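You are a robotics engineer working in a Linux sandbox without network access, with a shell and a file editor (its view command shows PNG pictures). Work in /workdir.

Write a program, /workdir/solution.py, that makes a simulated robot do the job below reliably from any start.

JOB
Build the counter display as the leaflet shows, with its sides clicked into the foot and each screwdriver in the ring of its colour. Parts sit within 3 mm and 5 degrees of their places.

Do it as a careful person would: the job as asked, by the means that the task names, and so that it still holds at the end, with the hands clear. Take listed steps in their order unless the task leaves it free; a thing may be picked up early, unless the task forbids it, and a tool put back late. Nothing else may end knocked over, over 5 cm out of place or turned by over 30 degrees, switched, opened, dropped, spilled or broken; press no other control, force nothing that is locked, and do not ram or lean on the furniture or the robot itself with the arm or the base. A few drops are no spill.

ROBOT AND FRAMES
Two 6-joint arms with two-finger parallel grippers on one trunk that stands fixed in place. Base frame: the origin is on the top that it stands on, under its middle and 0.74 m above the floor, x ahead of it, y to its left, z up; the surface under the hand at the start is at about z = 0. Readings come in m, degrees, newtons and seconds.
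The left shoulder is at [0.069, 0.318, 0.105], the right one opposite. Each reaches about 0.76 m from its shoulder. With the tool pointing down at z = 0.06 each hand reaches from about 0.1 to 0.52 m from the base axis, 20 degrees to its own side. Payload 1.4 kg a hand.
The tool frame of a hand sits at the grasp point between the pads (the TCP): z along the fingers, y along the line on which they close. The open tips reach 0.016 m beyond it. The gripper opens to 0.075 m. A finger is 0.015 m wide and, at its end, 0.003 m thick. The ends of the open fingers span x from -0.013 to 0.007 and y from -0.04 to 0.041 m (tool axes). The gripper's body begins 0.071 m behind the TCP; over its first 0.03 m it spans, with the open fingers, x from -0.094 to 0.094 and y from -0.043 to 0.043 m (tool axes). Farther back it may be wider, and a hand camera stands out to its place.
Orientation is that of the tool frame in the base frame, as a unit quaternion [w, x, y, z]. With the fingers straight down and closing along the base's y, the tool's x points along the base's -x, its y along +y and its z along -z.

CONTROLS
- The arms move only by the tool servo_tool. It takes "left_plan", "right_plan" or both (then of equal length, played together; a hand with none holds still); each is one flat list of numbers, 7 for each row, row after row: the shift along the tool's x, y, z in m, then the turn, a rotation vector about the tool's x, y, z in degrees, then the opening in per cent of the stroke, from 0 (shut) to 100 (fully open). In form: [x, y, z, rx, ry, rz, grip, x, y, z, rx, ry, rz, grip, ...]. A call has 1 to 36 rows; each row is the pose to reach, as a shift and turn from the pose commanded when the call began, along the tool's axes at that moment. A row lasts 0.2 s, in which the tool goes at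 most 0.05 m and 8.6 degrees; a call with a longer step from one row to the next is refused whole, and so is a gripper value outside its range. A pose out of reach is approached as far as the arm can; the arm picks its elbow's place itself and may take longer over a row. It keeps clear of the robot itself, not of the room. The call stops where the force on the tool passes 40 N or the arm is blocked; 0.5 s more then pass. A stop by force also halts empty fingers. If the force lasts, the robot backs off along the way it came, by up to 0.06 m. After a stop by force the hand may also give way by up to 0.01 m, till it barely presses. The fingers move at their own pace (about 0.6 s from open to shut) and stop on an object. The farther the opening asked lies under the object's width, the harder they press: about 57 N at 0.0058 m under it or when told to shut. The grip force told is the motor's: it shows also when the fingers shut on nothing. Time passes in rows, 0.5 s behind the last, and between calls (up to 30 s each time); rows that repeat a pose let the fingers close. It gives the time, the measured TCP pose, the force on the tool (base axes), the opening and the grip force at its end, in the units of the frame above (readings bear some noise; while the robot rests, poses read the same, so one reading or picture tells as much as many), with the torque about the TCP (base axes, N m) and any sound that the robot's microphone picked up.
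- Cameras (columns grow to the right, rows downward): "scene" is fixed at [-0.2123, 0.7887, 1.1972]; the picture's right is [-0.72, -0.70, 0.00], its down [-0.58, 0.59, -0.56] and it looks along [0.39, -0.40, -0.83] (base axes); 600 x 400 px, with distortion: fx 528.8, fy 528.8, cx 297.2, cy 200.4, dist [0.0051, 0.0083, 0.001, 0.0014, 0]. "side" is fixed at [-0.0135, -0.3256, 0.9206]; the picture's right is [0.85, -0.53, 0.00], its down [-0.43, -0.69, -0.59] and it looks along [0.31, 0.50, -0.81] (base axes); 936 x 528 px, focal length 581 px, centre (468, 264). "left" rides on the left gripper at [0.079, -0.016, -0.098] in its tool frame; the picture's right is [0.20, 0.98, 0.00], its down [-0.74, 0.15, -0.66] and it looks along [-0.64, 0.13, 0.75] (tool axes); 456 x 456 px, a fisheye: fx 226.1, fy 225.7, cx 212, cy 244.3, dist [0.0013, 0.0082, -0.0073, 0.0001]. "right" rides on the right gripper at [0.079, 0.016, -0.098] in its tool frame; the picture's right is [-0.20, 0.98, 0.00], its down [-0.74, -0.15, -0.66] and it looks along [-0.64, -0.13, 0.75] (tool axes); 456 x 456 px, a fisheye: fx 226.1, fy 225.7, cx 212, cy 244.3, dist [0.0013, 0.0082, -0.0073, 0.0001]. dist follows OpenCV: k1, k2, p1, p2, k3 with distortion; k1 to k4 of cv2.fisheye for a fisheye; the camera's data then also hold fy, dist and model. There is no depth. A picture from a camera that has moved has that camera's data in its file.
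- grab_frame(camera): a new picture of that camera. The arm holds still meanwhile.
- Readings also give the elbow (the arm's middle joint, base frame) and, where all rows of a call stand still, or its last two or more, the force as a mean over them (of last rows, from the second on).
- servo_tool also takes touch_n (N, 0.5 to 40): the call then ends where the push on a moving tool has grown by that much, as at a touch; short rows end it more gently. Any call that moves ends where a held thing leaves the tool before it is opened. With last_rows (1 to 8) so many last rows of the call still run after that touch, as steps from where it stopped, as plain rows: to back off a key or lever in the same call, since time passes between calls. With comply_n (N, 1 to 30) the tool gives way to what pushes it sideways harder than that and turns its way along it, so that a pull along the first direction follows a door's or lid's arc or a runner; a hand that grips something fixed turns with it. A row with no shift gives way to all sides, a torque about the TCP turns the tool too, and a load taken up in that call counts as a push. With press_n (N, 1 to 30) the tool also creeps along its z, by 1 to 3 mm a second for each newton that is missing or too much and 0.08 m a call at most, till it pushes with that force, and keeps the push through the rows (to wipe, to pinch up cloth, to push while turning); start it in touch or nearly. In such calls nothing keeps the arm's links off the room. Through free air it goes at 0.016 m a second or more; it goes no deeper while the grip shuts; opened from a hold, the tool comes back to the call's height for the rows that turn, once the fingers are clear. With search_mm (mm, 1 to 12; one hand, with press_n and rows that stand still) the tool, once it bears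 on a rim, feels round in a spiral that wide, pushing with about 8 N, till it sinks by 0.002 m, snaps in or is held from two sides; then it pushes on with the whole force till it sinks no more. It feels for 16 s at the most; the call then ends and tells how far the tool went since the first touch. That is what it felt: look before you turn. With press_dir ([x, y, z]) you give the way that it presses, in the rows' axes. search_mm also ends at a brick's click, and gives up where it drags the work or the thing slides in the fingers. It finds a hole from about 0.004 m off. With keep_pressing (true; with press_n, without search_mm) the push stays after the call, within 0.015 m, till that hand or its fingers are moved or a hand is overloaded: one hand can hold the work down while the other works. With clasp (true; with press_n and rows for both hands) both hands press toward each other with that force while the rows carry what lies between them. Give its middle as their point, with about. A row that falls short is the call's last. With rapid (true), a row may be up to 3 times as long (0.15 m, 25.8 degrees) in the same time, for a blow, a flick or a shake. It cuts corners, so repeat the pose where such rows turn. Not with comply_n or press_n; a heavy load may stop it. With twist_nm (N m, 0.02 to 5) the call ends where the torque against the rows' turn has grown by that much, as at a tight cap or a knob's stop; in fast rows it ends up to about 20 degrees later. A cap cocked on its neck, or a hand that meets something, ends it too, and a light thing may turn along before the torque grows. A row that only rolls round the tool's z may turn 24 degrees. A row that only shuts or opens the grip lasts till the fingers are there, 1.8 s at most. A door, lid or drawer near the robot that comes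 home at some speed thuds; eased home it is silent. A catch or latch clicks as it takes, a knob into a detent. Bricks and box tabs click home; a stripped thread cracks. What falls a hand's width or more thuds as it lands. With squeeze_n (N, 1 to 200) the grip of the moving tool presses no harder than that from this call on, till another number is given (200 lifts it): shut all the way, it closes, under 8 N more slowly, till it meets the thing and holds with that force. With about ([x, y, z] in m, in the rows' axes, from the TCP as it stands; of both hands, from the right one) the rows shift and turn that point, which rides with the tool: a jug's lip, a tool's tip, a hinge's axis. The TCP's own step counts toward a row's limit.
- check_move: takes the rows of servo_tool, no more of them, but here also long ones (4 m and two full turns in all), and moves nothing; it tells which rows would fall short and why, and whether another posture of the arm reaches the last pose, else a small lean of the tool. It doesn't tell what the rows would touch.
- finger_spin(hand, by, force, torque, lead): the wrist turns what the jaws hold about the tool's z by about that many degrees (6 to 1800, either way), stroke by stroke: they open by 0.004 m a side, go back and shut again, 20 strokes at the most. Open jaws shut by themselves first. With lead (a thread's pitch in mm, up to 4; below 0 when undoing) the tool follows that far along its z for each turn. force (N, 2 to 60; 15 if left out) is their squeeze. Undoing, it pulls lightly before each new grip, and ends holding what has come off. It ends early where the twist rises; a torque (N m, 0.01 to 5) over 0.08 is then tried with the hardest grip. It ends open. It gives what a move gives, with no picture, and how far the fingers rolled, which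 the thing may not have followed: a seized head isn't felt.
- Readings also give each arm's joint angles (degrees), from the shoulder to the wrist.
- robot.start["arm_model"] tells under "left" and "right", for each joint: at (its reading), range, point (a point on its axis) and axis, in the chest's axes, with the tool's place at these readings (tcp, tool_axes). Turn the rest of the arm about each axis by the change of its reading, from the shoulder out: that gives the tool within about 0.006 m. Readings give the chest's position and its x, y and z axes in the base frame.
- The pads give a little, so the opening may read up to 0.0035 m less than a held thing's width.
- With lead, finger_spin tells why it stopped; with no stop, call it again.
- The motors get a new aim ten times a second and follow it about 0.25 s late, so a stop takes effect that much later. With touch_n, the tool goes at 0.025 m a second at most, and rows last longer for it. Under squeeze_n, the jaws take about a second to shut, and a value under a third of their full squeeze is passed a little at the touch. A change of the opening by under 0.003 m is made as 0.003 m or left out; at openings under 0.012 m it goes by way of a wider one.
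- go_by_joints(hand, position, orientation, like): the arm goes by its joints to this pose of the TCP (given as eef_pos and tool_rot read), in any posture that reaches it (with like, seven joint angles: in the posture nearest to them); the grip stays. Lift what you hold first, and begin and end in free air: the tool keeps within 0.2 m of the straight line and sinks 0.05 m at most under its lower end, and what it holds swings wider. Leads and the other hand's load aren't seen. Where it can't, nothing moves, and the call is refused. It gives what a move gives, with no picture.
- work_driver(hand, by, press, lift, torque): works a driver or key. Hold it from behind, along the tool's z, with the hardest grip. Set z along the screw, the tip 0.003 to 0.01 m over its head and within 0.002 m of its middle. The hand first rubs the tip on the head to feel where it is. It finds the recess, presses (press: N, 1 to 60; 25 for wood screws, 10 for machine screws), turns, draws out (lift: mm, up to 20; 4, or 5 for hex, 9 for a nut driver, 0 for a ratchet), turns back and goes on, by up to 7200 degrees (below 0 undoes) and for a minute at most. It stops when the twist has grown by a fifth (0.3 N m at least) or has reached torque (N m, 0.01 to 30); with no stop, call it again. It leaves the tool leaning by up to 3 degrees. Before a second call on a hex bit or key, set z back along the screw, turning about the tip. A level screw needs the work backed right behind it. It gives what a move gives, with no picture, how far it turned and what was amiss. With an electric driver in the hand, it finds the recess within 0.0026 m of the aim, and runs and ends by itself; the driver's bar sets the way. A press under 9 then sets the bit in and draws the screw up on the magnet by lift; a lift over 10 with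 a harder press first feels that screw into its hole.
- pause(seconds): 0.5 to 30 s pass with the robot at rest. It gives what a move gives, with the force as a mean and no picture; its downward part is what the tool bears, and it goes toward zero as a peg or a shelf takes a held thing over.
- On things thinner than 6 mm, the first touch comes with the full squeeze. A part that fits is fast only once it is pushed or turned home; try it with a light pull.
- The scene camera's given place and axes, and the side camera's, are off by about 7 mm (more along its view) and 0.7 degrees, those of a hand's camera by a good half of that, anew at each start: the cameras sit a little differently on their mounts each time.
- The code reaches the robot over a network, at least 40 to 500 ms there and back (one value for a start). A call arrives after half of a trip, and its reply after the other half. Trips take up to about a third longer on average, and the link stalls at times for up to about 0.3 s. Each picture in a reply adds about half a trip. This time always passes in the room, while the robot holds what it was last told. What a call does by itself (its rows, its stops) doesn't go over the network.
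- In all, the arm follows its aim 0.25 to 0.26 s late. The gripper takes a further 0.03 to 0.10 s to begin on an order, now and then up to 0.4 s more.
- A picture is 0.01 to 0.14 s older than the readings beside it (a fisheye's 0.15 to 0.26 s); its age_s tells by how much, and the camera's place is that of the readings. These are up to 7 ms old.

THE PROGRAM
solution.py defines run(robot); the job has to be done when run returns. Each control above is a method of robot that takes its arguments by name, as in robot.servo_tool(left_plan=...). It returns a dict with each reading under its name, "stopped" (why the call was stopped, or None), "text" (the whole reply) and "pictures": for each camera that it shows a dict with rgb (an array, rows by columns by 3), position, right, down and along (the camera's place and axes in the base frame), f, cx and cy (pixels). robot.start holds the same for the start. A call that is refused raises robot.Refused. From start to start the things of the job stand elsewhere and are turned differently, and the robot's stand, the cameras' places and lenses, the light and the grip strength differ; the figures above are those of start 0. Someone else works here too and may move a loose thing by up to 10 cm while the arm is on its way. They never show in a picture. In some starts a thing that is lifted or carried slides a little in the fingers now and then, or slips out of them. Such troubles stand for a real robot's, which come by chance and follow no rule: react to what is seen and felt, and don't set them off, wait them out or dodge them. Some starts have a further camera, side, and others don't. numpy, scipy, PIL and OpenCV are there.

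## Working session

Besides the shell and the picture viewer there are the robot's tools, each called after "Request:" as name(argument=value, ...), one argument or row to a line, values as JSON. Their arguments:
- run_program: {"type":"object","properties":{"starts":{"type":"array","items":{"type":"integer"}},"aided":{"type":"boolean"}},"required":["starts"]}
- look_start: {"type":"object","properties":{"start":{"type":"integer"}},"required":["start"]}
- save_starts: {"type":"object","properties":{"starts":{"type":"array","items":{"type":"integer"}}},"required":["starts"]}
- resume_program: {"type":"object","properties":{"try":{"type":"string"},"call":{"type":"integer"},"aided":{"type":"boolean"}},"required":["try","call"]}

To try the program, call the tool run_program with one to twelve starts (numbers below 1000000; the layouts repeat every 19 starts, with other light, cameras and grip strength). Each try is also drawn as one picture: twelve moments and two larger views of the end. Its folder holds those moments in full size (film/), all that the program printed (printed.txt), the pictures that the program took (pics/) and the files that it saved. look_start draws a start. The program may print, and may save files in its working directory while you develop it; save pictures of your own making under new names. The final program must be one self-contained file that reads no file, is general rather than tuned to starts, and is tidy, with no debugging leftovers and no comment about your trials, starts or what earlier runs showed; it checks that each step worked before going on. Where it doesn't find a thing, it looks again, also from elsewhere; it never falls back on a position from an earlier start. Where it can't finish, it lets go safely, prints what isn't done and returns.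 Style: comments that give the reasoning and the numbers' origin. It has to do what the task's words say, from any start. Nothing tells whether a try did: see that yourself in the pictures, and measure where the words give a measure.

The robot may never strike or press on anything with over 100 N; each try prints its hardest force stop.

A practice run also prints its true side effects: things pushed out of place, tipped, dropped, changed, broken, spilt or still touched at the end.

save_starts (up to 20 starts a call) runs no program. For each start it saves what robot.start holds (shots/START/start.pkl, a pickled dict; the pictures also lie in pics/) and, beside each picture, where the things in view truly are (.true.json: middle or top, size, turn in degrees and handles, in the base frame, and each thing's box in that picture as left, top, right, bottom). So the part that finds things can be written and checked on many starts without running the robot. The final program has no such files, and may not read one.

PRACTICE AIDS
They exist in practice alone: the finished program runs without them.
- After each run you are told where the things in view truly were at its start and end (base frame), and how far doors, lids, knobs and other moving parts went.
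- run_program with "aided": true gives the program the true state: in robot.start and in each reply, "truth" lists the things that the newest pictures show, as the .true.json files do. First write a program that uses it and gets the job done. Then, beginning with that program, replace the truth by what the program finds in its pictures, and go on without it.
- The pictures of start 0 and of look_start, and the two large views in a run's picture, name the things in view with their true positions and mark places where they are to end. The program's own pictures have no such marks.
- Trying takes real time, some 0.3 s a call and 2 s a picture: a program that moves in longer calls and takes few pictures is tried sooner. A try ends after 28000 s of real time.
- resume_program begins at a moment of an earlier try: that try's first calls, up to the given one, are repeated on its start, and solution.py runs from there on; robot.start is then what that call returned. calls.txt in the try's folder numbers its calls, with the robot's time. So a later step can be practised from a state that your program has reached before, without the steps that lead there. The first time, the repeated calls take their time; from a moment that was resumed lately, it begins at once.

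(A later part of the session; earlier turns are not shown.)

```bash
cd /workdir; sed -n 330,600p src/c_vision.py
```

```text
        tangent = (picture.pixels(local + 1e-4 * edges[:, 3:6] @ relative[:3, :3].T) - pixels) / 1e-4
        length = np.linalg.norm(tangent, axis=1)
        facing = keep.sum()
        keep &= picture.within(pixels, 5) & (local[:, 2] > 0.01) & (length > 1e-3)
        if boxes is not None and keep.any():
            keep[keep] = ~hidden(eye[:3, 3], carry(eye, local[keep]), boxes)
        normals = unit(tangent[:, ::-1] * [1, -1])
        side = picture.pixels(local + 1e-4 * away @ relative[:3, :3].T) - pixels
        self.normals = (normals * np.sign((normals * side).sum(1))[:, None])[keep]
        self.points, self.colours, self.kinds = edges[keep, :3], edges[keep, 12], kinds[keep]
        # Samples closer than about 4 pixels share their grain, so together they count as one.
        self.worth = np.minimum(length[keep] * 3.5 * MM / 4, 1)
        self.share, self.support = keep.sum() / max(facing, 1), 0.0

    def project(self, eye):
        """Pixels, and their shift along the normals for a step of the thing in base axes."""
        points = carry(self.thing.place(), self.points)
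        local = carry(inverse(eye), points)
        pixels = self.picture.pixels(local)
        moved = self.picture.pixels(local + 1e-5 * eye[:3, None, :3])
        gradient = ((moved - pixels) * self.normals).sum(-1).T / 1e-5
        return pixels, np.c_[gradient, np.cross(points, gradient)]

    def measure(self, eye, cover, limit):
        pixels, rows = self.project(eye)
        self.reach = np.clip(2.5 * np.sqrt(((rows @ cover) * rows).sum(1) + 0.6), 2, limit)
        offsets, self.clear = self.picture.trace(pixels, self.normals, self.reach, self.colours, self.kinds)
        self.found = pixels + offsets[:, None] * self.normals
        self.support = (self.worth * (np.abs(offsets) < 1.2) * (self.clear > 0.2)).sum() / self.worth.sum()

    def equations(self, eye):
        """Six equations of unit noise for the thing's step against the camera."""
        pixels, rows = self.project(eye)
        miss = ((self.found - pixels) * self.normals).sum(1)
        noise = self.reach / 4
        weights = self.worth * self.clear / (noise ** 2 + miss ** 2)
        weights = weights / (1 + (weights * noise ** 2).sum() / 150)   # errors of the shape don't average out
        reduced = np.linalg.qr(np.vstack([np.c_[rows, miss] * np.sqrt(weights)[:, None], np.zeros((7, 7))]), "r")
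        return reduced[:6, :6], reduced[:6, 6]


class World:
    def __init__(self, start):
        self.nodes, self.trial, self.cover = [], np.zeros(0), np.zeros((0, 0))
        self.rng = np.random.default_rng(0)
        self.arms = {hand: Arm(self, hand, start) for hand in HANDS}
        # The fixed cameras are off by about 7 mm, more along their view, and 0.7 degrees.
        self.cameras = {name: self.arms[name].camera if name in HANDS else
                        Node(self, name, None, camera_pose(data), sigma=spread((6, 6, 10), 0.6))
                        for name, data in start["pictures"].items()}
        shapes = {"foot": foot_shape(), "rest": rest_shape(), "leaflet": leaflet_shape(), "sign": sign_shape()}
        shapes.update(dict.fromkeys(("first side", "second side"), side_shape()))
        shapes.update({name: rail_shape(rings) for name, rings in RINGS.items()})
        shapes.update({name: driver_shape(colour, colour in RINGS["two-hole rail"]) for name, colour in DRIVERS.items()})
        self.things = {name: Node(self, name, shape=shape) for name, shape in shapes.items()}

    def allot(self, node, sigma):
        span = slice(len(self.trial), len(self.trial) + len(sigma))
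        self.nodes.append(node)
        self.trial = np.zeros(span.stop)
        self.cover = np.pad(self.cover, (0, len(sigma)))
        self.cover[span, span] = np.diag(sigma ** 2)
        return span

    def known(self):
        return [thing for thing in self.things.values() if thing.pose is not None]

    def arm_boxes(self):
        return join(*(arm.boxes() for arm in self.arms.values()))

    def picture(self, name, data):
        if name in self.arms:
            self.arms[name].follow(camera_pose(data) @ inverse(self.arms[name].told_mount))
        picture = Picture(self.cameras[name], data)
        picture.balance(picture.camera.place())
        return picture

    def commit(self, cover):
        for node in self.nodes:
            node.commit()
        self.trial, self.cover = np.zeros(len(self.trial)), (cover + cover.T) / 2

    def save(self):
        return [dict(vars(node)) for node in self.nodes], self.cover.copy()

    def restore(self, saved):
        for node, fields in zip(self.nodes, saved[0]):
            vars(node).update(fields)
        self.trial, self.cover = np.zeros(len(self.trial)), saved[1].copy()

    def sights(self, picture, things):
        eye = picture.camera.place()
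        boxes = join(self.arm_boxes(), *(gather([(t.place(), t.shape.boxes, t.shape.shrink)]) for t in self.known()))
        sights = [Sight(picture, thing, thing.shape, eye, boxes) for thing in things]
        return [sight for sight in sights if sight.worth.sum() > 6]

    def fit(self, picture, choose, limits):
        """Moves the trial state till the edges agree, with ever shorter searches. `choose` gives the
        sights for the present state. Gives them and the new covariance; commit makes both last."""
        camera, cover, sights = picture.camera, self.cover, []
        for k, limit in enumerate(limits):
            sights = choose() if k % 2 == 0 else sights
            if not sights:
                break
            slopes = [sight.thing.slope() - camera.slope() for sight in sights]
            eye = camera.place()
            for sight, slope in zip(sights, slopes):
                sight.measure(eye, slope @ (0.5 ** (2 * k) * self.cover + cover) @ slope.T / (1 + (k == 0)), limit)
            for _ in range(2):
                eye = camera.place()
                rows, misses = zip(*(sight.equations(eye) for sight in sights))
                rows = np.vstack([row @ slope for row, slope in zip(rows, slopes)])
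                gain = np.linalg.solve(rows @ self.cover @ rows.T + np.eye(len(rows)), rows @ self.cover).T
                self.trial = gain @ (np.concatenate(misses) + rows @ self.trial)
            cover = self.cover - gain @ rows @ self.cover
        return sights, cover

    def fit_fingers(self, picture):
        """The open fingers show how the camera sits on the hand."""
        arm = picture.camera.parent
        shape = finger_shape(arm.width)
        _, cover = self.fit(picture, lambda: [Sight(picture, arm, shape, picture.camera.place(), None)],
                            (14, 9, 6, 4, 3, 2, 2))
        self.commit(cover)

    def blur(self, picture, things):
        """By about how many pixels the things as a whole may be off in the picture."""
        eye = picture.camera.place()
        middle = np.mean([thing.place()[:3, 3] for thing in things], 0)
        slope = adjoint(shift(*-middle)) @ (np.mean([thing.slope() for thing in things], 0) - picture.camera.slope())
        off = np.sqrt(np.trace(slope[:3] @ self.cover @ slope[:3].T))
        return picture.data["f"] * off / max(np.linalg.norm(middle - eye[:3, 3]), 0.2)

    def aim(self, picture, things):
        """Where edges could be mixed up, first tries many poses of the camera against the things' colours."""
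        camera, boxes = picture.camera, self.arm_boxes()
        places = [thing.place() for thing in things]
        slope = adjoint(inverse(camera.place())) @ (camera.slope() - np.mean([t.slope() for t in things], 0))
        prior = slope @ self.cover @ slope.T + np.diag(spread(0.1, 0.01) ** 2)
        eye, mean, cover = camera.place(), np.zeros(6), 2 * prior
        for count in (1500, 500, 300, 300):
            steps = self.rng.multivariate_normal(mean, cover, count, method="cholesky")
            change = eye @ inverse(eye @ from_step(steps))
            score = -0.01 * (steps @ np.linalg.inv(prior) * steps).sum(1)
            for thing, place in zip(things, places):
                value, seen = picture.probe(thing.shape, change @ place, eye, boxes)
                score += value + seen
            best = steps[np.argsort(-score)[:15]]
            mean, cover = best.mean(0), np.cov(best.T) + 0.1 * cover
        self.trial = self.cover @ slope.T @ np.linalg.solve(prior, mean)

    def guess(self, picture, shape, stance, low, high):
        """Where on the table, between two corners, the picture's colours fit a shape that rests in
        this stance. Gives the best few poses with their scores."""
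        eye, boxes, rng = picture.camera.place(), self.arm_boxes(), self.rng
        inner = shape.probes[shape.probes[:, 4] > 0]
        places = []
        for probe in rng.choice(inner, 12):
            point = carry(stance, probe[:3])
            spots = np.c_[rng.uniform(np.subtract(low, 0.1), np.add(high, 0.1), (30000, 2)), np.full(30000, point[2])]
            pixels = picture.pixels(carry(inverse(eye), spots))
            spots = spots[picture.within(pixels) & (sample(picture.likeness(int(probe[3])), pixels[None])[0] > 0.5)]
            if len(spots):
                yaws = rng.uniform(-180, 180, 900)
                places.append(np.c_[(rng.choice(spots, 900) - carry(turn(2, yaws), point))[:, :2], yaws])
        if not places:
            return []

        def poses(rows):
            return shift(rows[:, 0], rows[:, 1]) @ turn(2, rows[:, 2]) @ stance

        def score(rows):
            value, seen = picture.probe(shape, poses(rows), eye, boxes)
            return np.where(((rows[:, :2] > low) & (rows[:, :2] < high)).all(1), value / (seen + 0.25), -1)

        places = np.vstack(places)
        scores, starts = score(places), []
        for _ in range(12):
            starts.append(places[scores.argmax()])
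            apart = places - starts[-1]
            scores[(np.hypot(*apart[:, :2].T) < 0.025) & (np.abs(wrap(apart[:, 2])) < 20)] = -2
        best = np.array(starts)
        for scale in (1, 0.6, 0.35, 0.2):
            tries = best[:, None] + rng.normal(size=(len(best), 100, 3)) * np.multiply([0.009, 0.009, 6], scale)
            order = np.argsort(-score(tries.reshape(-1, 3)).reshape(len(best), -1), 1)[:, :5, None]
            best = np.take_along_axis(tries, order, 1).mean(1)
        scores, found = score(best), []
        for k in np.argsort(-scores):
            if scores[k] > max(0.25, 0.75 * scores.max()) and all(
                    np.hypot(*(best[k] - best[j])[:2]) > 0.008 or abs(wrap(best[k, 2] - best[j, 2])) > 8 for j in found):
                found.append(k)
        return [(poses(best[[k]])[0], scores[k]) for k in found[:4]]

    def find(self, picture, thing, low, high, mark=0):
        """Looks for a thing that rests on the table or in the rest. It counts as found where its
        colours fit and most of its edges are there. Gives the new mark, if that beats the old one."""
        camera, before = picture.camera, self.save()
        best = before
        for stance, sigma in thing.shape.stances:
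            for pose, score in self.guess(picture, thing.shape, stance, low, high):
                if self.taken(thing, pose):
                    continue
                # The guess shares the camera's error, which may be far more than its own.
                thing.reset(camera, inverse(camera.place()) @ pose, np.zeros(6))
                thing.loosen(spread((5, 5, 10), (3, 3, 4)), inverse(stance))
                thing.settle(stance, sigma)
                sights, cover = self.fit(picture, lambda: self.sights(picture, [thing]), (8, 6, 4, 3, 2, 2))
                self.commit(cover)
                if sights and sights[0].support > thing.shape.proof:
                    new = score + sights[0].support * (0.5 + 0.5 * sights[0].share)
                    best, mark = (self.save(), new) if new > mark else (best, mark)
                self.restore(before)
        self.restore(best)
        return mark

    def taken(self, thing, pose):
        """Whether the thing would lie inside another one there."""
        middle = carry(pose, thing.shape.boxes[:, 0].mean(0))
        return any((box_distance(carry(inverse(other.place()), middle) - other.shape.boxes[:, 0], other.shape.boxes[:, 1])
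                    < 0.003).any() for other in self.known() if other is not thing)

    def find_in_rest(self, picture):
        """The rest looks alike from both ends; what stands in it tells which is which."""
        rest, before = self.things["rest"], self.save()
        parts, best, mark = [self.things[name] for name in IN_REST], before, 0.7
        for flip in (0, 180):
            rest.turn_over(turn(2, flip))
            for part in parts:
                part.reset(rest, IN_REST[part.name], np.maximum(part.shape.stances[0][1], spread(0.7, 0.4)))
            sights, cover = self.fit(picture, lambda: self.sights(picture, [rest, *parts]), (6, 4, 3, 3, 2, 2))
            self.commit(cover)
            supports = [sight.support for sight in sights if sight.thing in parts and sight.worth.sum() > 20]
            if len(supports) == len(parts) and np.mean(supports) > mark:
                best, mark = self.save(), np.mean(supports)
            self.restore(before)
        self.restore(best)
```

```bash
cd /workdir; cat src/d_planner.py src/e_robot.py src/f_grasps.py
```

```text
# ---------------------------------------------------------------------------------------------
# Keeping clear of the room
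# ---------------------------------------------------------------------------------------------

FAR = 0.03            # clearances beyond this don't matter
TRAVEL_GAP = 0.02     # the arm trails its aim and cuts corners by a centimetre or so
JOINT_REACH = np.array([0.35, 0.4, 0.35, 0.25, 0.17, 0.1]) * np.pi / 180   # m that the hand sweeps per degree


def fixtures(world):
    """Boxes round the trunk, and over the neighbouring work, which is not looked at: its parts are
    under 80 mm high and its leaflets stand in line with ours."""
    room = Shape()
    room.box((-400, -55, 0), (50, 55, 900))
    room.box((700, -1500, 0), (900, 1500, 900))
    for y in (-300, 300):
        room.box((15, y - 45, 0), (105, y + 45, 140))
    reach = np.array([carry(thing.place(), thing.shape.boxes[:, 0])[0, 1] for thing in world.known()
                      if thing.parent is None and thing.name not in RINGS] or [0]) / MM
    for near, far, height in ((reach.min() - 100, -1500, 80), (reach.max() + 130, 1500, 40)):
        room.box((130, near, 0), (700, far, height))
        room.box((540, near, 0), (700, far, 280))
    return gather([(np.eye(4), room.boxes, 0)])


class Space:
    """The free room for one arm with the given opening. `load` is a thing and its pose in the hand."""

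    def __init__(self, world, arm, width, load=None, ignore=(), others=True, extra=()):
        self.world, self.arm = world, arm
        self.spheres = arm_spheres(width)
        camera = arm.camera.pose @ shift(z=-0.012)
        self.spheres[-1] = np.vstack([self.spheres[-1], [*camera[:3, 3], 0.022]])
        if load:
            skin = carry(load[1], load[0].shape.skin())
            self.spheres[-1] = np.vstack([self.spheres[-1], np.c_[skin, np.full(len(skin), MM)]])
        things = [(t.place(), t.shape.boxes, 0) for t in world.known() if not t.rides(arm) and t not in ignore]
        things += [(pose, thing.shape.boxes, 0) for thing, pose in extra]
        boxes = [fixtures(world), *(gather([thing]) for thing in things)]
        for other in world.arms.values():
            if other is not arm and others:
                lens = other.camera.place() @ shift(z=-0.012)
                boxes += [other.boxes(), (lens[None], np.full((1, 3), 0.025))]
        self.poses, self.half = join(*boxes)
        self.local = inverse(self.poses)
        self.bounds = (np.abs(self.poses[:, :3, :3]) @ self.half[..., None])[..., 0] + FAR

    def clearance(self, joints, low=False):
        """The least distance to anything for each posture of a stack. A low hand may skim the table."""
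        links = self.arm.links(joints)
        parts = [carry(pose, spheres[:, :3]) for pose, spheres in zip(links[1:], self.spheres)]
        points, radii = np.concatenate(parts, 1), np.concatenate(self.spheres)[:, 3]
        out = np.minimum((points[..., 2] - radii).min(1) * (20 if low else 1), FAR)
        for link, middle, half in ((links[1], (0, 0, 0.13), (0.035, 0.04, 0.15)), (links[2], (0.09, 0, 0.05), (0.11, 0.03, 0.04))):
            own = box_distance(carry(inverse(link), parts[-1]) - middle, np.array(half)) - self.spheres[-1][:, 3]
            out = np.minimum(out, own.min(1))
        least, most = (points - radii[:, None]).min(1), (points + radii[:, None]).max(1)
        middles = self.poses[:, None, :3, 3]
        near = ((least < middles + self.bounds[:, None]) & (most > middles - self.bounds[:, None])).all(-1)
        for k in np.flatnonzero(near.any(1)):
            distance = box_distance(carry(self.local[k], points[near[k]]), self.half[k]) - radii
            out[near[k]] = np.minimum(out[near[k]], distance.min(1))
        return out

    def rate(self, *stages, need=0.003):
        """How safely the hand can take true poses: up to 1, and under 0 where it can't. Each stage
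        is a stack, and the worst stage counts."""
        out = np.ones(len(stages[0]))
        for tools in stages:
            for part in np.array_split(np.flatnonzero(out > 0), len(out) // 400 + 1):
                if len(part):
                    joints, room = self.arm.solve(tools[part])
                    out[part] = np.minimum(out[part], (room - 2) / 10)
                    joints, part = joints[out[part] > 0], part[out[part] > 0]
                if len(part):
                    out[part] = np.minimum(out[part], (self.clearance(joints, low=True) - need) / 0.008)
        return out

    def route(self, start, goal):
        """Postures from start to goal with free straight joint moves between them: the shortest way
        through random postures, whose links are only checked once a way wants them."""
        ends, rng = np.array([start, goal]), self.world.rng
        gaps, rooms = self.clearance(ends), joint_room(ends)

        def free(joints):
            away = np.linalg.norm((joints[:, None] - ends) * JOINT_REACH, axis=-1)
            return ((self.clearance(joints) > np.minimum((gaps - 0.002 + 0.12 * away).min(1), TRAVEL_GAP))
                    & (joint_room(joints) > min(rooms.min() - 1, 3)))

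        for count in (0, 150, 500, 1200):
            scatter = rng.normal(size=(count, 6)) * rng.choice([0.15, 0.4, 1], (count, 1)) * [25, 25, 25, 25, 20, 35]
            raised = np.outer(rng.uniform(0, 1, count) ** 2, [0, -35, -5, 0, 0, 0])
            nodes = start + np.outer(np.clip(rng.uniform(-0.4, 1.4, count), 0, 1), goal - start) + scatter + raised
            nodes = np.vstack([ends, nodes[free(nodes)]]) if count else ends
            lengths = np.linalg.norm((nodes[:, None] - nodes) * JOINT_REACH, axis=-1)
            costs, checked = lengths + 2 * lengths ** 2 * (count > 0) + 0.02, set()
            for _ in range(150):
                before = dijkstra(costs, indices=1, return_predecessors=True)[1]
                if before[0] < 0:
                    break
                way = [0]
                while way[-1] != 1:
                    way.append(before[way[-1]])
                for i, j in zip(way, way[1:]):
                    if (i, j) not in checked and not free(np.linspace(nodes[i], nodes[j], int(lengths[i, j] / 0.012) + 3)).all():
                        costs[i, j] = costs[j, i] = 0
                        break
                    checked.add((i, j))
                else:
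                    return nodes[way]
        raise Trouble(f"no free way for the {self.arm.name} arm")
# ---------------------------------------------------------------------------------------------
# Moving and looking
# ---------------------------------------------------------------------------------------------

STROKE = 0.075
PARK = {"left": np.array([70.0, -35, 105, 55, 0, 0]), "right": np.array([-45.0, -35, 105, 55, 0, 0])}
TABLE = (np.array([0.0, -0.65]), np.array([0.62, 0.9]))   # the part of the table that the arms reach
SURE = 1.35   # a mark from World.find that only the thing itself gets
# Postures that keep the hand over 0.24 m high. The second set is for what the first did not show.
SWEEPS = [{"left": [(10, -25, 95, 75, 0, 0), (-25, -15, 85, 80, -20, -45), (-60, -30, 100, 80, 15, 10),
                    (25, -5, 75, 80, 25, 50), (50, -40, 103, 82, -5, -10), (80, -30, 100, 80, -20, 20)],
           "right": [(5, -35, 100, 82, 0, 0), (35, -15, 85, 80, 20, 45), (65, -5, 75, 80, -20, -20)]},
          {"left": [(100, -10, 80, 80, 0, 60), (35, 5, 65, 80, 0, -60), (-10, -45, 104, 82, 0, 0),
                    (-45, 5, 65, 80, 0, 60), (-70, -10, 80, 80, 0, -60)],
           "right": [(-20, -10, 80, 80, 0, -50), (25, -40, 103, 82, 0, 0), (50, 10, 60, 80, 0, 60)]}]


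class Worker:
    def __init__(self, robot):
        self.robot, self.world = robot, World(robot.start)
        self.things, self.arms = self.world.things, self.world.arms
        self.grips = dict.fromkeys(HANDS, 100.0)
        self.reply = robot.start

    def play(self, arm, reads, grip=None, **options):
        """Sends poses, given as they would be read. They go out as steps from the present reading,
        so the arm's standing offset from its aim carries over. Gives why it stopped, if it did."""
        origin = arm.read
        if grip is not None:
            self.grips[arm.name] = float(np.clip(100 * grip / STROKE, 0, 100))
        for k in range(0, len(reads), 26):   # so few rows never turn by half a turn
            steps = to_step(inverse(origin) @ np.array(reads[k:k + 26]))
            rows = np.c_[steps[:, :3], np.degrees(steps[:, 3:]), np.full(len(steps), self.grips[arm.name])]
            self.reply = self.robot.servo_tool(**{arm.name + "_plan": rows.ravel().tolist()}, **options)
            for each in self.arms.values():
                each.note(self.reply)
            if self.reply["stopped"]:
                return self.reply["stopped"]
            origin = reads[k + len(steps) - 1]
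        return None

    def reading_for(self, arm, tool):
        return link_poses(arm.base, arm.solve(tool)[0])[-1]

    def line(self, arm, tool, pace=0.012, settle=2):
        """Readings on the straight way to a true pose. The last is repeated, as the arm follows late."""
        goal = self.reading_for(arm, tool)
        far, turned = gap(arm.read, goal)
        count = int(max(far, turned * 0.003) / pace) + 1
        return [*between(arm.read, goal, np.arange(1, count + 1) / count), *[goal] * settle]

    def move(self, arm, tool, tolerance=0.002, grip=None, pace=0.012):
        """Goes straight to a true pose, then works off what friction left over."""
        if arm.solve(tool)[1] < 0:
            raise Trouble(f"out of the {arm.name} arm's reach")
        for _ in range(6):
            stopped = self.play(arm, self.line(arm, tool, pace), grip)
            if stopped:
                raise Trouble(f"the {arm.name} arm was stopped: {stopped}")
            far, turned = gap(arm.place(), tool)
            if max(far, turned * 0.003) < tolerance:
                break

    def held(self, arm):
        return next((thing for thing in self.world.known() if thing.parent is arm), None)

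    def space(self, arm, **options):
        thing = self.held(arm)
        return Space(self.world, arm, arm.width, thing and (thing, thing.pose), **options)

    def travel(self, arm, joints, grip=None):
        """Goes to a posture by a free way."""
        way, reads = self.space(arm).route(arm.read_joints, joints), []
        for a, b in zip(way, way[1:]):
            poses = link_poses(arm.base, np.linspace(a, b, 20))[-1]
            far, turned = gap(poses[:-1], poses[1:])
            count = int(19 * max(far.max() / 0.036, turned.max() / 6.5) * np.pi / 2) + 1
            shares = (1 - np.cos(np.pi * np.arange(1, count + 1) / count)) / 2   # eases in and out
            reads += list(link_poses(arm.base, a + np.outer(shares, b - a))[-1])
        stopped = self.play(arm, reads + reads[-1:] * 2, grip)
        if stopped or gap(arm.read, reads[-1])[0] > 0.03:
            raise Trouble(f"the {arm.name} arm did not get where it was sent: {stopped}")

    def grip(self, arm, width, **options):
        self.play(arm, [arm.read] * 2, width, **options)

    def snap(self, name):
        return self.world.picture(name, self.robot.grab_frame(camera=name)["pictures"][name])

    def look(self, name, picture=None):
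        """Fits a new picture. Gives the sights by thing; those that it doesn't bear out change nothing."""
        world, picture = self.world, picture or self.snap(name)
        things, doubted, aimed = world.known(), {}, False
        for thing in things:
            if thing.parent in self.arms.values():
                thing.loosen(spread(0.3, 0.3), inverse(thing.pose))
        while True:
            standing = [s.thing for s in world.sights(picture, things) if not s.thing.rides(picture.camera.parent)]
            if standing and (aimed or world.blur(picture, standing) > 4):
                world.aim(picture, standing)
            sights, cover = world.fit(picture, lambda: world.sights(picture, things), (10, 7, 5, 3, 2, 2))
            weak = [sight for sight in sights if sight.support < 0.45]
            if not weak:
                world.commit(cover)
                break
            world.trial = np.zeros(len(world.trial))
            if not aimed and len(weak) > 0.5 * len(sights):
                aimed = True
                continue
            doubted.update({sight.thing: sight for sight in weak})
            things = [thing for thing in things if thing not in doubted]
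        return picture, {**doubted, **{sight.thing: sight for sight in sights}}

    def rise(self, arm):
        """Straight up from the start, till the hand is above everything. That high, the wrist only
        reaches with the fingers tilted outward."""
        tool, yaw = arm.place(), turn(2, arm.read_joints[0])
        goal = shift(*tool[:2, 3], 0.29) @ yaw @ turn(1, -36) @ inverse(shift(*tool[:3, 3]) @ yaw) @ tool
        self.move(arm, goal, 0.02, pace=0.02)

    def discover(self, picture, sights, marks):
        """Looks in a picture for all that is not yet surely found. The parts lie round the foot."""
        foot, rest = self.things["foot"], self.things["rest"]
        for thing in self.things.values():
            if thing in sights and sights[thing].support < 0.3 and sights[thing].worth.sum() > 20:
                marks[thing] = 0
            if thing.name in IN_REST or (thing.name in DRIVERS and not picture.fisheye) or marks[thing] > SURE:
                continue
            if thing is foot:
                marks[thing] = self.world.find(picture, thing, *TABLE, marks[thing])
            elif foot.pose is not None and not any(other.parent is thing for other in self.things.values()):
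                middle = foot.place()[:2, 3]
                marks[thing] = self.world.find(picture, thing, np.maximum(TABLE[0], middle - 0.5),
                                               np.minimum(TABLE[1], middle + 0.5), marks[thing])
        if rest.pose is not None and self.things["sign"].pose is None and picture.fisheye:
            self.world.find_in_rest(picture)

    def survey(self):
        """Finds all parts. The sweeps, with the wrists turned this way and that, also show the arms' errors."""
        marks = dict.fromkeys(self.things.values(), 0)
        for hand, arm in self.arms.items():
            self.world.fit_fingers(self.world.picture(hand, self.robot.start["pictures"][hand]))
            self.rise(arm)
            self.travel(arm, PARK[hand])
        for name in self.world.cameras:
            if name not in HANDS:
                self.discover(*self.look(name), marks)
        for sweeps in SWEEPS:
            for hand, arm in self.arms.items():
                for joints in sweeps[hand]:
                    self.travel(arm, np.array(joints, float))
                    picture = self.snap(hand)
                    self.world.fit_fingers(picture)
                    self.discover(*self.look(hand, picture), marks)
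                self.travel(arm, PARK[hand])
            missing = [thing.name for thing in self.things.values() if thing.pose is None]
            if not missing:
                return
        if missing != ["leaflet"]:
            raise Trouble("not found: " + ", ".join(missing))
# ---------------------------------------------------------------------------------------------
# Ways to hold each part
# ---------------------------------------------------------------------------------------------

TIP_REACH, TIP_FRONT = 0.016, 0.007   # the fingers' ends in the tool's z and x


class Holds:
    """Tool poses in a thing's axes, each with a cost. `width` is the thing's between the pads,
    `opening` the fingers' on the way in, `lift` how far up it is free, `back` how far the hand
    draws back till the fingers are clear of it."""

    def __init__(self, poses, costs, width, opening, lift, back):
        self.poses, self.costs = poses, costs
        self.width, self.opening, self.lift, self.back = width, opening, lift, back


def tilted(degrees):
    """Fingers down, then tilted toward +x; the camera is on the side of -x."""
    return turn(1, -degrees) @ DOWN


def side_holds():
    """By the upper step, right over the tab, so that the push for the click goes straight."""
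    x, z, tilt = grid([-0.005, 0.003], [0.08, 0.088], [25, 30, 35, 40, 45, 55])
    return Holds(shift(x, 0, z) @ tilted(tilt), np.abs(tilt - 30) / 40, 0.009, 0.032, 0.03, 0.04)


def rail_holds():
    """Across its width, with the tips 2 mm over the table."""
    y, way, tilt = grid(np.arange(-0.06, 0.061, 0.015), [-90, 90], [-20, -10, 0, 10, 20, 30, 40])
    height = 0.002 + TIP_REACH * np.cos(np.radians(tilt)) + TIP_FRONT * np.abs(np.sin(np.radians(tilt)))
    # Gripped a little toward the camera's far end, both slots are in the picture.
    costs = np.abs(y + 0.015 * np.sign(way)) * 8 + np.abs(tilt) / 80
    return Holds(shift(0, y, height) @ turn(2, way) @ tilted(tilt), costs, 0.04, 0.062, 0.03, 0.03)


def sign_holds():
    """By its upper edge or an end. Off the middle, its weight twists it in the pads."""
    y, z, way, tilt = grid(np.arange(-0.12, 0.121, 0.02), [0.1], [-90, 90], np.arange(20, 91, 10))
    return Holds(shift(0, y, z) @ turn(2, way) @ tilted(tilt), np.abs(y) * 4 + tilt / 300, 0.005, 0.03, 0.03, 0.04)


def driver_holds(shape):
    """By the handle's thick part, across the corners that stand out as it lies."""
    along, way, tilt = grid([0.034] if shape.butt < 0.08 else [0.058, 0.072, 0.085], [0, 180], [-15, 0, 10, 20, 28])
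    height = 0.002 + TIP_REACH * np.cos(np.radians(tilt)) + TIP_FRONT * np.abs(np.sin(np.radians(tilt)))
    lying = shift(-along, 0, height) @ turn(2, way) @ tilted(-tilt)
    return Holds(inverse(shape.stances[0][0]) @ lying, np.abs(along - 0.6 * shape.butt) * 5, 0.027, 0.05, 0.03, 0.035)


def holds_for(thing):
    if thing.name in DRIVERS:
        return driver_holds(thing.shape)
    return rail_holds() if thing.name in RINGS else sign_holds() if thing.name == "sign" else side_holds()


class Plan:
    def __init__(self, score, arm, holds, hold, goal):
        self.score, self.arm, self.holds, self.hold, self.goal = score, arm, holds, hold, goal


def up(height):
    return shift(z=height)


def rate_picks(world, arm, thing, holds, place):
    tools = place @ holds.poses
    space = Space(world, arm, holds.opening, ignore=[thing], others=False, extra=[(thing, place)])
    return np.minimum(space.rate(tools, tools @ shift(z=-holds.back), need=0.001),
                      Space(world, arm, holds.width, ignore=[thing], others=False).rate(up(holds.lift) @ tools))


def rate_places(world, arm, thing, holds, tools, rise, ignore=()):
    space = Space(world, arm, holds.width + 0.008, ignore=[thing, *ignore], others=False)
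    return space.rate(tools, up(rise) @ tools, up(rise / 2) @ tools, tools @ shift(z=-holds.back))


def plan_transfer(world, thing, goals, rise, costs=0.0, ignore=()):
    """The best arm and hold that take the thing from where it is to one of the goals, coming down
    from `rise` above it. None where there is none."""
    holds, best = holds_for(thing), None
    for arm in world.arms.values():
        picks = rate_picks(world, arm, thing, holds, thing.place())
        hold, goal = grid(np.flatnonzero(picks > 0), np.arange(len(goals)))
        if not len(hold):
            continue
        places = rate_places(world, arm, thing, holds, goals[goal] @ holds.poses[hold], rise, ignore)
        scores = np.minimum(picks[hold], places) + (picks[hold] + places) / 4
        scores = np.where(places > 0, scores - holds.costs[hold] - (costs + np.zeros(len(goals)))[goal], -np.inf)
        k = scores.argmax()
        if places[k] > 0 and (best is None or scores[k] > best.score):
            best = Plan(scores[k], arm, holds, holds.poses[hold[k]], goal[k])
    return best
```

```bash
cd /workdir; cat dev/debug.py dev/lib.py dev/t9.py dev/tl.py dev/x1.py; ls v | head -50
```

```text
# ---- development only ----
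import pickle, time, sys
np.set_printoptions(precision=2, suppress=True, linewidth=200)
LOG = []
def mmdeg(T): return to_step(T) * [1e3, 1e3, 1e3, 57.3, 57.3, 57.3]
def draw(picture, sights, scale=2, gamma=.8):
    im = (255 * (picture.data['rgb'] / 255.) ** gamma).astype('uint8')[..., ::-1]
    im = cv2.resize(im, None, fx=scale, fy=scale, interpolation=cv2.INTER_CUBIC)
    eye = picture.camera.place()
    for s in sights:
        px, _ = s.project(eye)
        ok = (np.abs(((s.found - px) * s.normals).sum(1)) < 1.2) & (s.clear > .2)
        for p, o in zip(px, ok):
            q = ((p + .5) * scale - 1).round().astype(int)
            if 0 <= q[0] < im.shape[1] - 1 and 0 <= q[1] < im.shape[0] - 1: im[q[1]:q[1] + 2, q[0]:q[0] + 2] = (0, 255, 0) if o else (0, 0, 255)
    return im
def short(n): return n.replace('-hole rail', '').replace(' driver', '').replace(' side', '')
_look, _snap, _play = Worker.look, Worker.snap, Worker.play
COUNT = [0, 0]
def snap(self, name):
    COUNT[1] += 1
    return _snap(self, name)
def look(self, name, picture=None):
    picture = picture or self.snap(name)
    before = picture.camera.place(); saved = self.world.save()
    out = _look(self, name, picture)
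    COUNT[0] += 1
    print(f'  look {COUNT[0]} {name} c{COUNT[1]} t{self.reply["time"]:.0f}', mmdeg(inverse(before) @ picture.camera.place()).round(1),
          ' '.join(f'{short(t.name)}:{s.support:.2f}/{s.worth.sum():.0f}' for t, s in out[1].items()), flush=True)
    if SAVE:
        cv2.imwrite(f'look{COUNT[0]:03d}.jpg', draw(picture, out[1].values()), [cv2.IMWRITE_JPEG_QUALITY, 88])
        plain = ([{k: (('node', self.world.nodes.index(v)) if isinstance(v, Node) else v) for k, v in d.items() if k not in ('world', 'shape')} for d in saved[0]], saved[1].astype('float32'))
        pickle.dump((name, picture.data, plain), open(f'look{COUNT[0]:03d}.pkl', 'wb'))
    return out
def play(self, arm, reads, grip=None, **o):
    COUNT[1] += (len(reads) + 25) // 26
    out = _play(self, arm, reads, grip, **o)
    if out or o: print('   play', COUNT[1], o, '->', out, 'F', self.reply[arm.name + '_force'], 'w', arm.width, [l for l in self.reply['text'].split('\n') if not l.startswith(('left_', 'right_', 'time', 'chest'))])
    return out
_find = World.find
def find(self, picture, thing, low, high, mark=0):
    out = _find(self, picture, thing, low, high, mark)
    if out > mark: print('     found', short(thing.name), round(out, 2), (thing.place()[:3, 3] * 1e3).round())
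    return out
World.find = find
Worker.look, Worker.snap, Worker.play = look, snap, play
SAVE = True
def show(self):
    for t in self.things.values():
        if t.pose is None: print('  ', t.name, 'MISSING'); continue
        p = t.place(); J = adjoint(inverse(p)) @ t.slope(); sd = np.sqrt(np.diag(J @ self.world.cover @ J.T)) * [1e3, 1e3, 1e3, 57, 57, 57]
        print('  ', short(t.name), (p[:3, 3] * 1e3).round(0), round(float(heading(-p[:3, 2] if t.name in DRIVERS else p[:3, 0]))), sd.round(1))
    for a in self.arms.values(): print('  ', a.name, np.degrees(a.errors[:12]), a.errors[12:] * [1e3, 1e3, 1e3, 57, 57, 57], mmdeg(inverse(a.told_mount) @ a.camera.pose))
def checkpoint(self, name):
    saved = self.world.save()
    plain = ([{k: (('node', self.world.nodes.index(v)) if isinstance(v, Node) else v) for k, v in d.items() if k not in ('world', 'shape')} for d in saved[0]], saved[1])
    pickle.dump((plain, self.grips), open(name + '.ck', 'wb')); print('checkpoint', name, 'call', COUNT[1], 'time', self.reply['time'])
def revive(world, plain):
    world.restore(([{k: (world.nodes[v[1]] if isinstance(v, tuple) and v[0] == 'node' else v) for k, v in d.items()} for d in plain[0]], plain[1].astype(float)))
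def resume(cls, robot, path, start):
    class R: pass
    r = R(); r.start = pickle.load(open(f'/workdir/shots/{start}/start.pkl', 'rb'))
    self = cls(r); self.robot = robot
    plain, self.grips = pickle.load(open(path, 'rb')); revive(self.world, plain)
    return self
import time,glob,pickle,json,sys,os
src=''.join(open(f).read()+'\n\n' for f in sorted(glob.glob('/workdir/src/*.py')))
open('/tmp/sol_all.py','w').write(src)
exec(compile(src,'/tmp/sol_all.py','exec'))
np.set_printoptions(precision=2,suppress=True,linewidth=170)
def start(s): return pickle.load(open(f'/workdir/shots/{s}/start.pkl','rb'))
def truth(s):
    out=[]
    for k in (s,(s+19)%38):
        for f in sorted(glob.glob(f'/workdir/shots/{k}/pics/*.true.json')):
            if k!=s and False: continue
            for t in json.load(open(f))['things']:
                if not any(o['name']==t['name'] and np.abs(np.subtract(o['centre'],t['centre'])).max()<.02 for o in out): out.append(t)
        break
    return out
def true_poses(tr):
    P={};sides=[]
    for t in tr:
        n=t['name'];c=np.array(t['centre']);y=t['yaw']
        if n=='display foot': P['foot']=shift(c[0],c[1],0)@turn(2,y+90)
        elif n.endswith('rail'): P[n]=shift(c[0],c[1],c[2]-.007)@turn(2,y+90)
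        elif n=='slotted panel rest': P['rest']=shift(c[0],c[1],0)@turn(2,y+90)
        elif n=='display sign': P['sign']=shift(c[0],c[1],c[2]-.055)@turn(2,y+90)
        elif n=='stepped display side': sides.append(shift(c[0],c[1],c[2]-.076)@turn(2,y+90))
        elif n.endswith('screwdriver') and n.split()[0]+' driver' in DRIVERS and t['size'][2] in (.096,.2):
            st='stubby' in n
            # tip heading = yaw-90
            P[n.split()[0]+' driver']=shift(c[0],c[1],.0125)@turn(2,y-90)@turn(1,-90)@shift(z=-.008 if st else 0)
    sides.sort(key=lambda p:-p[1,3])
    for n,p in zip(('first side','second side'),sides): P[n]=p
    return P
def draw(picture,sights,scale=2,gamma=.8):
    im=(255*(picture.data['rgb']/255.)**gamma).astype('uint8')[...,::-1]
    im=cv2.resize(im,None,fx=scale,fy=scale,interpolation=cv2.INTER_CUBIC)
    eye=picture.camera.place()
    for s in sights:
        px,_=s.project(eye)
        ok=np.ones(len(px),bool)
        if hasattr(s,'found'): ok=(np.abs(((s.found-px)*s.normals).sum(1))<1.2)&(s.clear>.2)
        for p,o in zip(px,ok):
            q=((p+.5)*scale-.5).round().astype(int)
            if 0<=q[0]<im.shape[1] and 0<=q[1]<im.shape[0]: im[q[1],q[0]]=(0,255,0) if o else (0,0,255); 
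            if scale>=2 and 0<=q[0]<im.shape[1]-1 and 0<=q[1]<im.shape[0]-1: im[q[1]:q[1]+2,q[0]:q[0]+2]=im[q[1],q[0]]
    return im
def tile(ims,cols,out):
    h=max(i.shape[0] for i in ims);w=max(i.shape[1] for i in ims)
    o=[np.pad(i,((0,h-i.shape[0]),(0,w-i.shape[1]),(0,0))) for i in ims]
    while len(o)%cols:o.append(o[0]*0)
    cv2.imwrite(out,np.vstack([np.hstack(o[i:i+cols]) for i in range(0,len(o),cols)]))
def truth(s):
    out=[]
    for k in (s%19,s%19+19):
        for f in sorted(glob.glob(f'/workdir/shots/{k}/pics/*.true.json')):
            for t in json.load(open(f))['things']:
                if not any(o['name']==t['name'] and np.abs(np.subtract(o['centre'],t['centre'])).max()<.03 for o in out): out.append(t)
    return out
def revive(world, plain):
    world.restore(([{k: (world.nodes[v[1]] if isinstance(v, tuple) and v[0] == 'node' else v) for k, v in d.items()} for d in plain[0]], plain[1].astype(float)))
def mmdeg(T): return to_step(T) * [1e3, 1e3, 1e3, 57.3, 57.3, 57.3]
class Fake:
    def __init__(s,st): s.start=st
def rundir(run): return glob.glob('/workdir/runs/'+run+'*')[0]
def load_look(run,k,w=None):
    d=rundir(run);s0=int(d.split('start')[1].split('_')[0])%38
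    w=w or Worker(Fake(start(s0)))
    name,data,plain=pickle.load(open(f'{d}/look{k:03d}.pkl','rb'));revive(w.world,plain)
    pic=Picture(w.world.cameras[name],data);pic.balance(pic.camera.place())
    return w,name,pic
from lib import *
def truth_world(s):
    st=start(s);w=Worker(Fake(st));P=true_poses(truth(s))
    if 'rest' not in P: P['rest']=P['second side']@inverse(IN_REST['second side'])
    if heading(P['foot'][:3,0])>150 or heading(P['foot'][:3,0])<-150: P['foot']=P['foot']@turn(2,180)
    if s%19==2: P['foot']=shift(.3,.33,0)
    P['leaflet']=shift(.52,P['foot'][1,3],0)@turn(1,LEAFLET_LEAN)
    for n,p in P.items(): w.things[n].reset(None,p,spread(.5,.4))
    for h,a in w.arms.items(): a.follow(link_poses(a.base,PARK[h])[-1])
    return w
def desc(p,w,thing,goals):
    if p is None: return 'NONE'
    return '%s%.1f'%(p.arm.name[0],p.score)
if __name__=='__main__':
  for s in range(19):
    w=truth_world(s);W=w.world;T=w.things;F=T['foot'].place();out=[];t0=time.time()
    def do(n,goals,rise,**k):
        p=plan_transfer(W,T[n],goals,rise,**k);out.append(n[:3]+':'+desc(p,w,T[n],goals));T[n].reset(T['foot'],inverse(F)@goals[0],spread(.1,.1))
    do('first side',(F@shift(0,.11,.026))[None],.04)
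    do('second side',(F@shift(0,-.11,.026))[None],.04)
    for n,(x,z) in STEPS.items(): do(n,(F@shift(x*MM,0,(26+z)*MM))[None],.022,ignore=[T['three-hole rail']])
    do('sign',F@shift(.051,0,.162)@turn(2,np.array([0,180])),.045)
    for n,c in DRIVERS.items():
        r=[k for k in RINGS if c in RINGS[k]][0]
        do(n,T[r].place()@shift(0,RINGS[r][c]*MM,.014)@turn(2,np.arange(0,360,10)),T[n].shape.shaft+.012)
    print(s,F[:2,3],' '.join(out),'%.1fs'%(time.time()-t0))
import sys,cv2,numpy as np,glob
d=glob.glob('/workdir/runs/'+sys.argv[1]+'*')[0];sc=float(sys.argv[2]);cols=int(sys.argv[3]);ims=[]
for k in sys.argv[4:]:
    im=cv2.imread(f'{d}/look{int(k):03d}.jpg')
    if im.shape[0]==im.shape[1]: im=im[::-1,::-1]
    im=cv2.resize(im,None,fx=sc,fy=sc,interpolation=cv2.INTER_AREA if sc<1 else cv2.INTER_CUBIC);cv2.putText(im,k,(5,25),0,.8,(255,255,255),2);ims.append(im)
h=max(i.shape[0] for i in ims);w=max(i.shape[1] for i in ims)
o=[np.pad(i,((0,h-i.shape[0]),(0,w-i.shape[1]),(0,0))) for i in ims]
while len(o)%cols:o.append(o[0]*0)
cv2.imwrite('/workdir/v/a.png',np.vstack([np.hstack(o[i:i+cols]) for i in range(0,len(o),cols)]))
def run(robot):
    w=Worker(robot);t0=time.process_time()
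    try: w.survey()
    finally: show(w);print('cpu',time.process_time()-t0)
    checkpoint(w,'survey')
a.png
all.txt
armerr0.pkl
armerr12.pkl
b.png
cal0.pkl
pics.pkl
```

View /workdir/start0/pics/000_side.png

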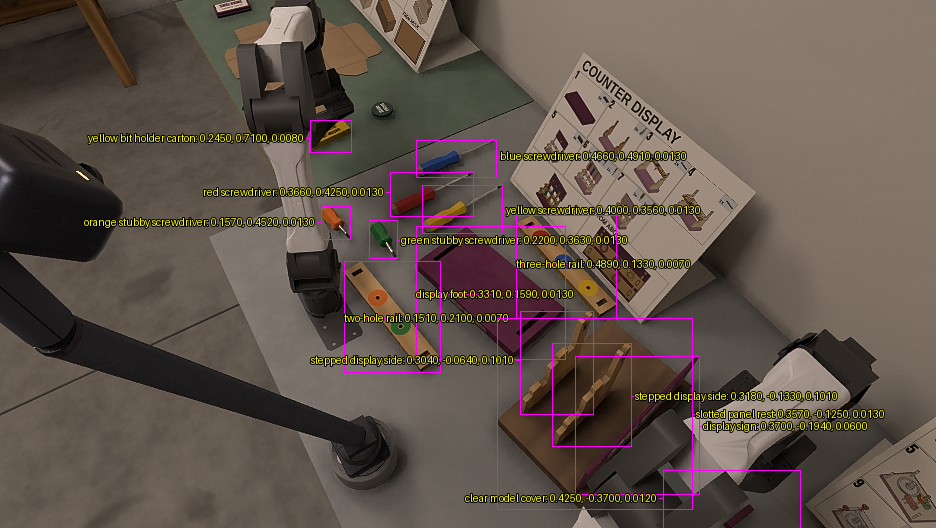

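```bash
cd /workdir; python3 dev/t9.py; ls runs; tail -25 runs/007_start0/printed.txt
```

```text
0 [0.33 0.16] fir:l1.3 sec:r1.5 thr:NONE two:NONE sig:r-0.4 yel:l0.1 blu:l0.3 red:l0.4 ora:l1.5 gre:l1.3 0.6s
1 [0.33 0.37] fir:l1.5 sec:l1.5 thr:l0.9 two:l1.4 sig:NONE yel:NONE blu:l0.6 red:l0.4 ora:NONE gre:l1.3 0.6s
2 [0.3  0.33] fir:l1.5 sec:l1.5 thr:l0.3 two:l1.4 sig:NONE yel:l0.4 blu:l0.4 red:l0.6 ora:NONE gre:NONE 0.6s
3 [0.35 0.16] fir:l1.5 sec:r1.5 thr:l0.5 two:l1.4 sig:r0.6 yel:l0.2 blu:NONE red:l0.4 ora:l1.5 gre:l1.5 0.7s
4 [0.34 0.36] fir:l1.5 sec:l1.5 thr:l0.3 two:l1.5 sig:NONE yel:l0.5 blu:l0.5 red:l0.5 ora:NONE gre:l0.6 0.6s
5 [0.34 0.18] fir:l1.5 sec:l1.4 thr:l0.9 two:l1.4 sig:r1.1 yel:NONE blu:l0.3 red:l0.3 ora:l1.5 gre:l1.3 0.8s
6 [0.36 0.34] fir:l1.5 sec:l1.5 thr:l0.1 two:l1.5 sig:NONE yel:l0.7 blu:NONE red:l0.8 ora:NONE gre:l1.5 0.7s
7 [ 0.31 -0.06] fir:r1.5 sec:r1.5 thr:r1.1 two:r1.4 sig:r-0.2 yel:l0.1 blu:NONE red:l0.3 ora:l1.5 gre:l1.5 0.7s
8 [0.32 0.36] fir:l1.5 sec:l1.5 thr:l0.3 two:l1.5 sig:NONE yel:NONE blu:l0.4 red:l0.4 ora:NONE gre:l0.2 0.6s
9 [ 0.31 -0.05] fir:r1.5 sec:r1.5 thr:l1.1 two:l1.4 sig:NONE yel:r0.8 blu:l0.3 red:l0.3 ora:NONE gre:l1.5 0.7s
10 [0.29 0.17] fir:l1.5 sec:r1.5 thr:l0.1 two:l1.4 sig:r0.5 yel:l0.1 blu:l0.3 red:l0.3 ora:l1.3 gre:l1.0 0.7s
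11 [ 0.32 -0.05] fir:r1.5 sec:r1.5 thr:l1.1 two:r0.9 sig:NONE yel:r1.4 blu:l0.3 red:l0.3 ora:l1.5 gre:l1.0 0.7s
12 [0.34 0.27] fir:NONE sec:NONE thr:l0.6 two:l1.5 sig:NONE yel:l0.0 blu:l0.8 red:l0.3 ora:l1.1 gre:l1.1 0.7s
13 [0.33 0.25] fir:l1.5 sec:l1.5 thr:l0.5 two:l1.2 sig:NONE yel:l0.1 blu:l0.2 red:l0.4 ora:NONE gre:l1.0 0.7s
14 [0.35 0.12] fir:l1.1 sec:r1.5 thr:l1.1 two:l1.5 sig:NONE yel:l0.1 blu:l0.3 red:l0.4 ora:l1.5 gre:l1.5 0.7s
15 [0.33 0.26] fir:l1.5 sec:l1.5 thr:l0.3 two:l1.4 sig:r0.3 yel:l0.4 blu:l0.4 red:l0.3 ora:l0.2 gre:l1.1 0.7s
16 [0.35 0.34] fir:l1.5 sec:l1.5 thr:l0.4 two:l1.5 sig:NONE yel:l0.2 blu:l0.3 red:l0.6 ora:NONE gre:l0.8 0.7s
17 [0.35 0.09] fir:l1.4 sec:r1.5 thr:l1.1 two:NONE sig:NONE yel:NONE blu:l0.4 red:l0.4 ora:l1.5 gre:l1.5 0.6s
18 [ 0.34 -0.04] fir:r1.5 sec:r1.5 thr:l1.1 two:NONE sig:r0.6 yel:r1.1 blu:l0.2 red:r0.6 ora:NONE gre:l0.3 0.5s
002_start12
003_start12
004_start0
005_start14
007_start0
007_start12
008_start11
008_start12
008_start18
008_start2
009_start11
009_start18
  look 3 left c8 t23 [ 2.4  7.3 -0.5 -1.9 -1.2  1. ] foot:1.00/75 leaflet:0.49/59 three:0.92/138
  look 4 left c10 t27 [-0.3 -0.7  1.3 -0.   0.1  0.3] foot:0.99/122 rest:1.00/8 leaflet:0.56/69 three:0.92/165 red:0.95/50
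  look 5 left c12 t35 [-0.6 -2.2 -3.1 -0.2  0.1  0.1] yellow:0.15/19 foot:0.96/84 rest:0.98/61 leaflet:0.50/33 sign:0.49/53 first:0.78/116 three:0.92/96 two:1.00/34
  look 6 left c14 t42 [-0.1  1.1  0.3 -0.4 -0.3 -0. ] leaflet:0.31/59 foot:1.00/49 rest:0.88/19 sign:0.88/16 three:0.93/134 blue:1.00/46 red:1.00/25
  look 7 left c16 t48 [ 1.1 -0.5 -1.6 -0.4 -0.5  0.2] leaflet:1.00/10 blue:0.85/31 red:0.94/46
  look 8 right c19 t57 [-5.8  3.  -1.9 -1.7  3.9 -1.2] foot:0.95/63 rest:0.86/37 leaflet:0.74/30 sign:0.97/63 first:0.96/145 second:0.91/147 three:0.83/86 blue:0.85/23 red:0.91/12
  look 9 right c21 t61 [-0.5 -0.4  1.5  0.3 -0.2 -0.7] foot:0.99/64 rest:0.87/18 leaflet:0.58/52 sign:0.89/89 first:0.94/128 second:0.95/96 three:0.92/112
  look 10 right c23 t68 [-1.5  0.6 -1.4 -0.2 -0.2 -0.3] yellow:0.38/26 orange:0.32/9 foot:0.89/155 leaflet:0.78/33 first:1.00/10 three:0.93/119 two:0.95/105 blue:0.87/33 red:0.92/38
   foot [332. 160.  -0.] -169 [3.9 3.5 0.1 0.  0.  0.4]
   rest [ 357. -125.    0.] 11 [3.6 3.5 0.1 0.  0.  0.4]
   leaflet [529. 166.   2.] 0 [3.6 4.  1.9 0.2 0.2 0.3]
   sign [ 371. -194.    4.] 101 [3.5 3.7 0.3 0.1 0.2 0.4]
   first [305. -63.  25.] 11 [3.6 3.4 0.3 0.1 0.2 0.4]
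   second [ 317. -132.   26.] 11 [3.6 3.4 0.3 0.1 0.2 0.4]
   three [490. 135.   0.] 2 [3.9 3.9 0.1 0.  0.  0.4]
   two [150. 211.   0.] -174 [4.2 3.4 0.1 0.  0.  0.4]
   yellow [266. 151.  12.] 112 [0.3 4.7 6.1 1.8 0.5 1.7]
   blue [468. 494.  12.] -1 [0.3 3.8 5.4 0.4 0.3 1.4]
   red [369. 428.  13.] 2 [0.2 3.6 5.  0.4 0.2 1.2]
   orange [172. 383.  12.] 110 [0.3 5.1 5.6 3.1 0.5 1.7]
   green [ 230. -318.   13.] 2 [0.3 3.7 6.  2.8 0.5 1.7]
   left [-0.04  0.16 -0.23 -1.22  0.02  1.57  0.    0.09  0.03  0.38  0.48  0.58] [-5.67 -0.34  4.13  0.26 -0.32  0.02] [-4.84 -0.24 -1.69 -0.18  0.26  0.26]
   right [-0.53 -0.14 -0.2  -0.61 -2.33 -3.9   0.    0.07  0.05  0.26  0.77  0.61] [-2.79 -0.27  0.   -0.15 -0.35 -0.09] [ 0.16  2.81  4.68 -0.17  0.27  0.15]
cpu 14.434715316999998
checkpoint survey call 25 time 77.9
```

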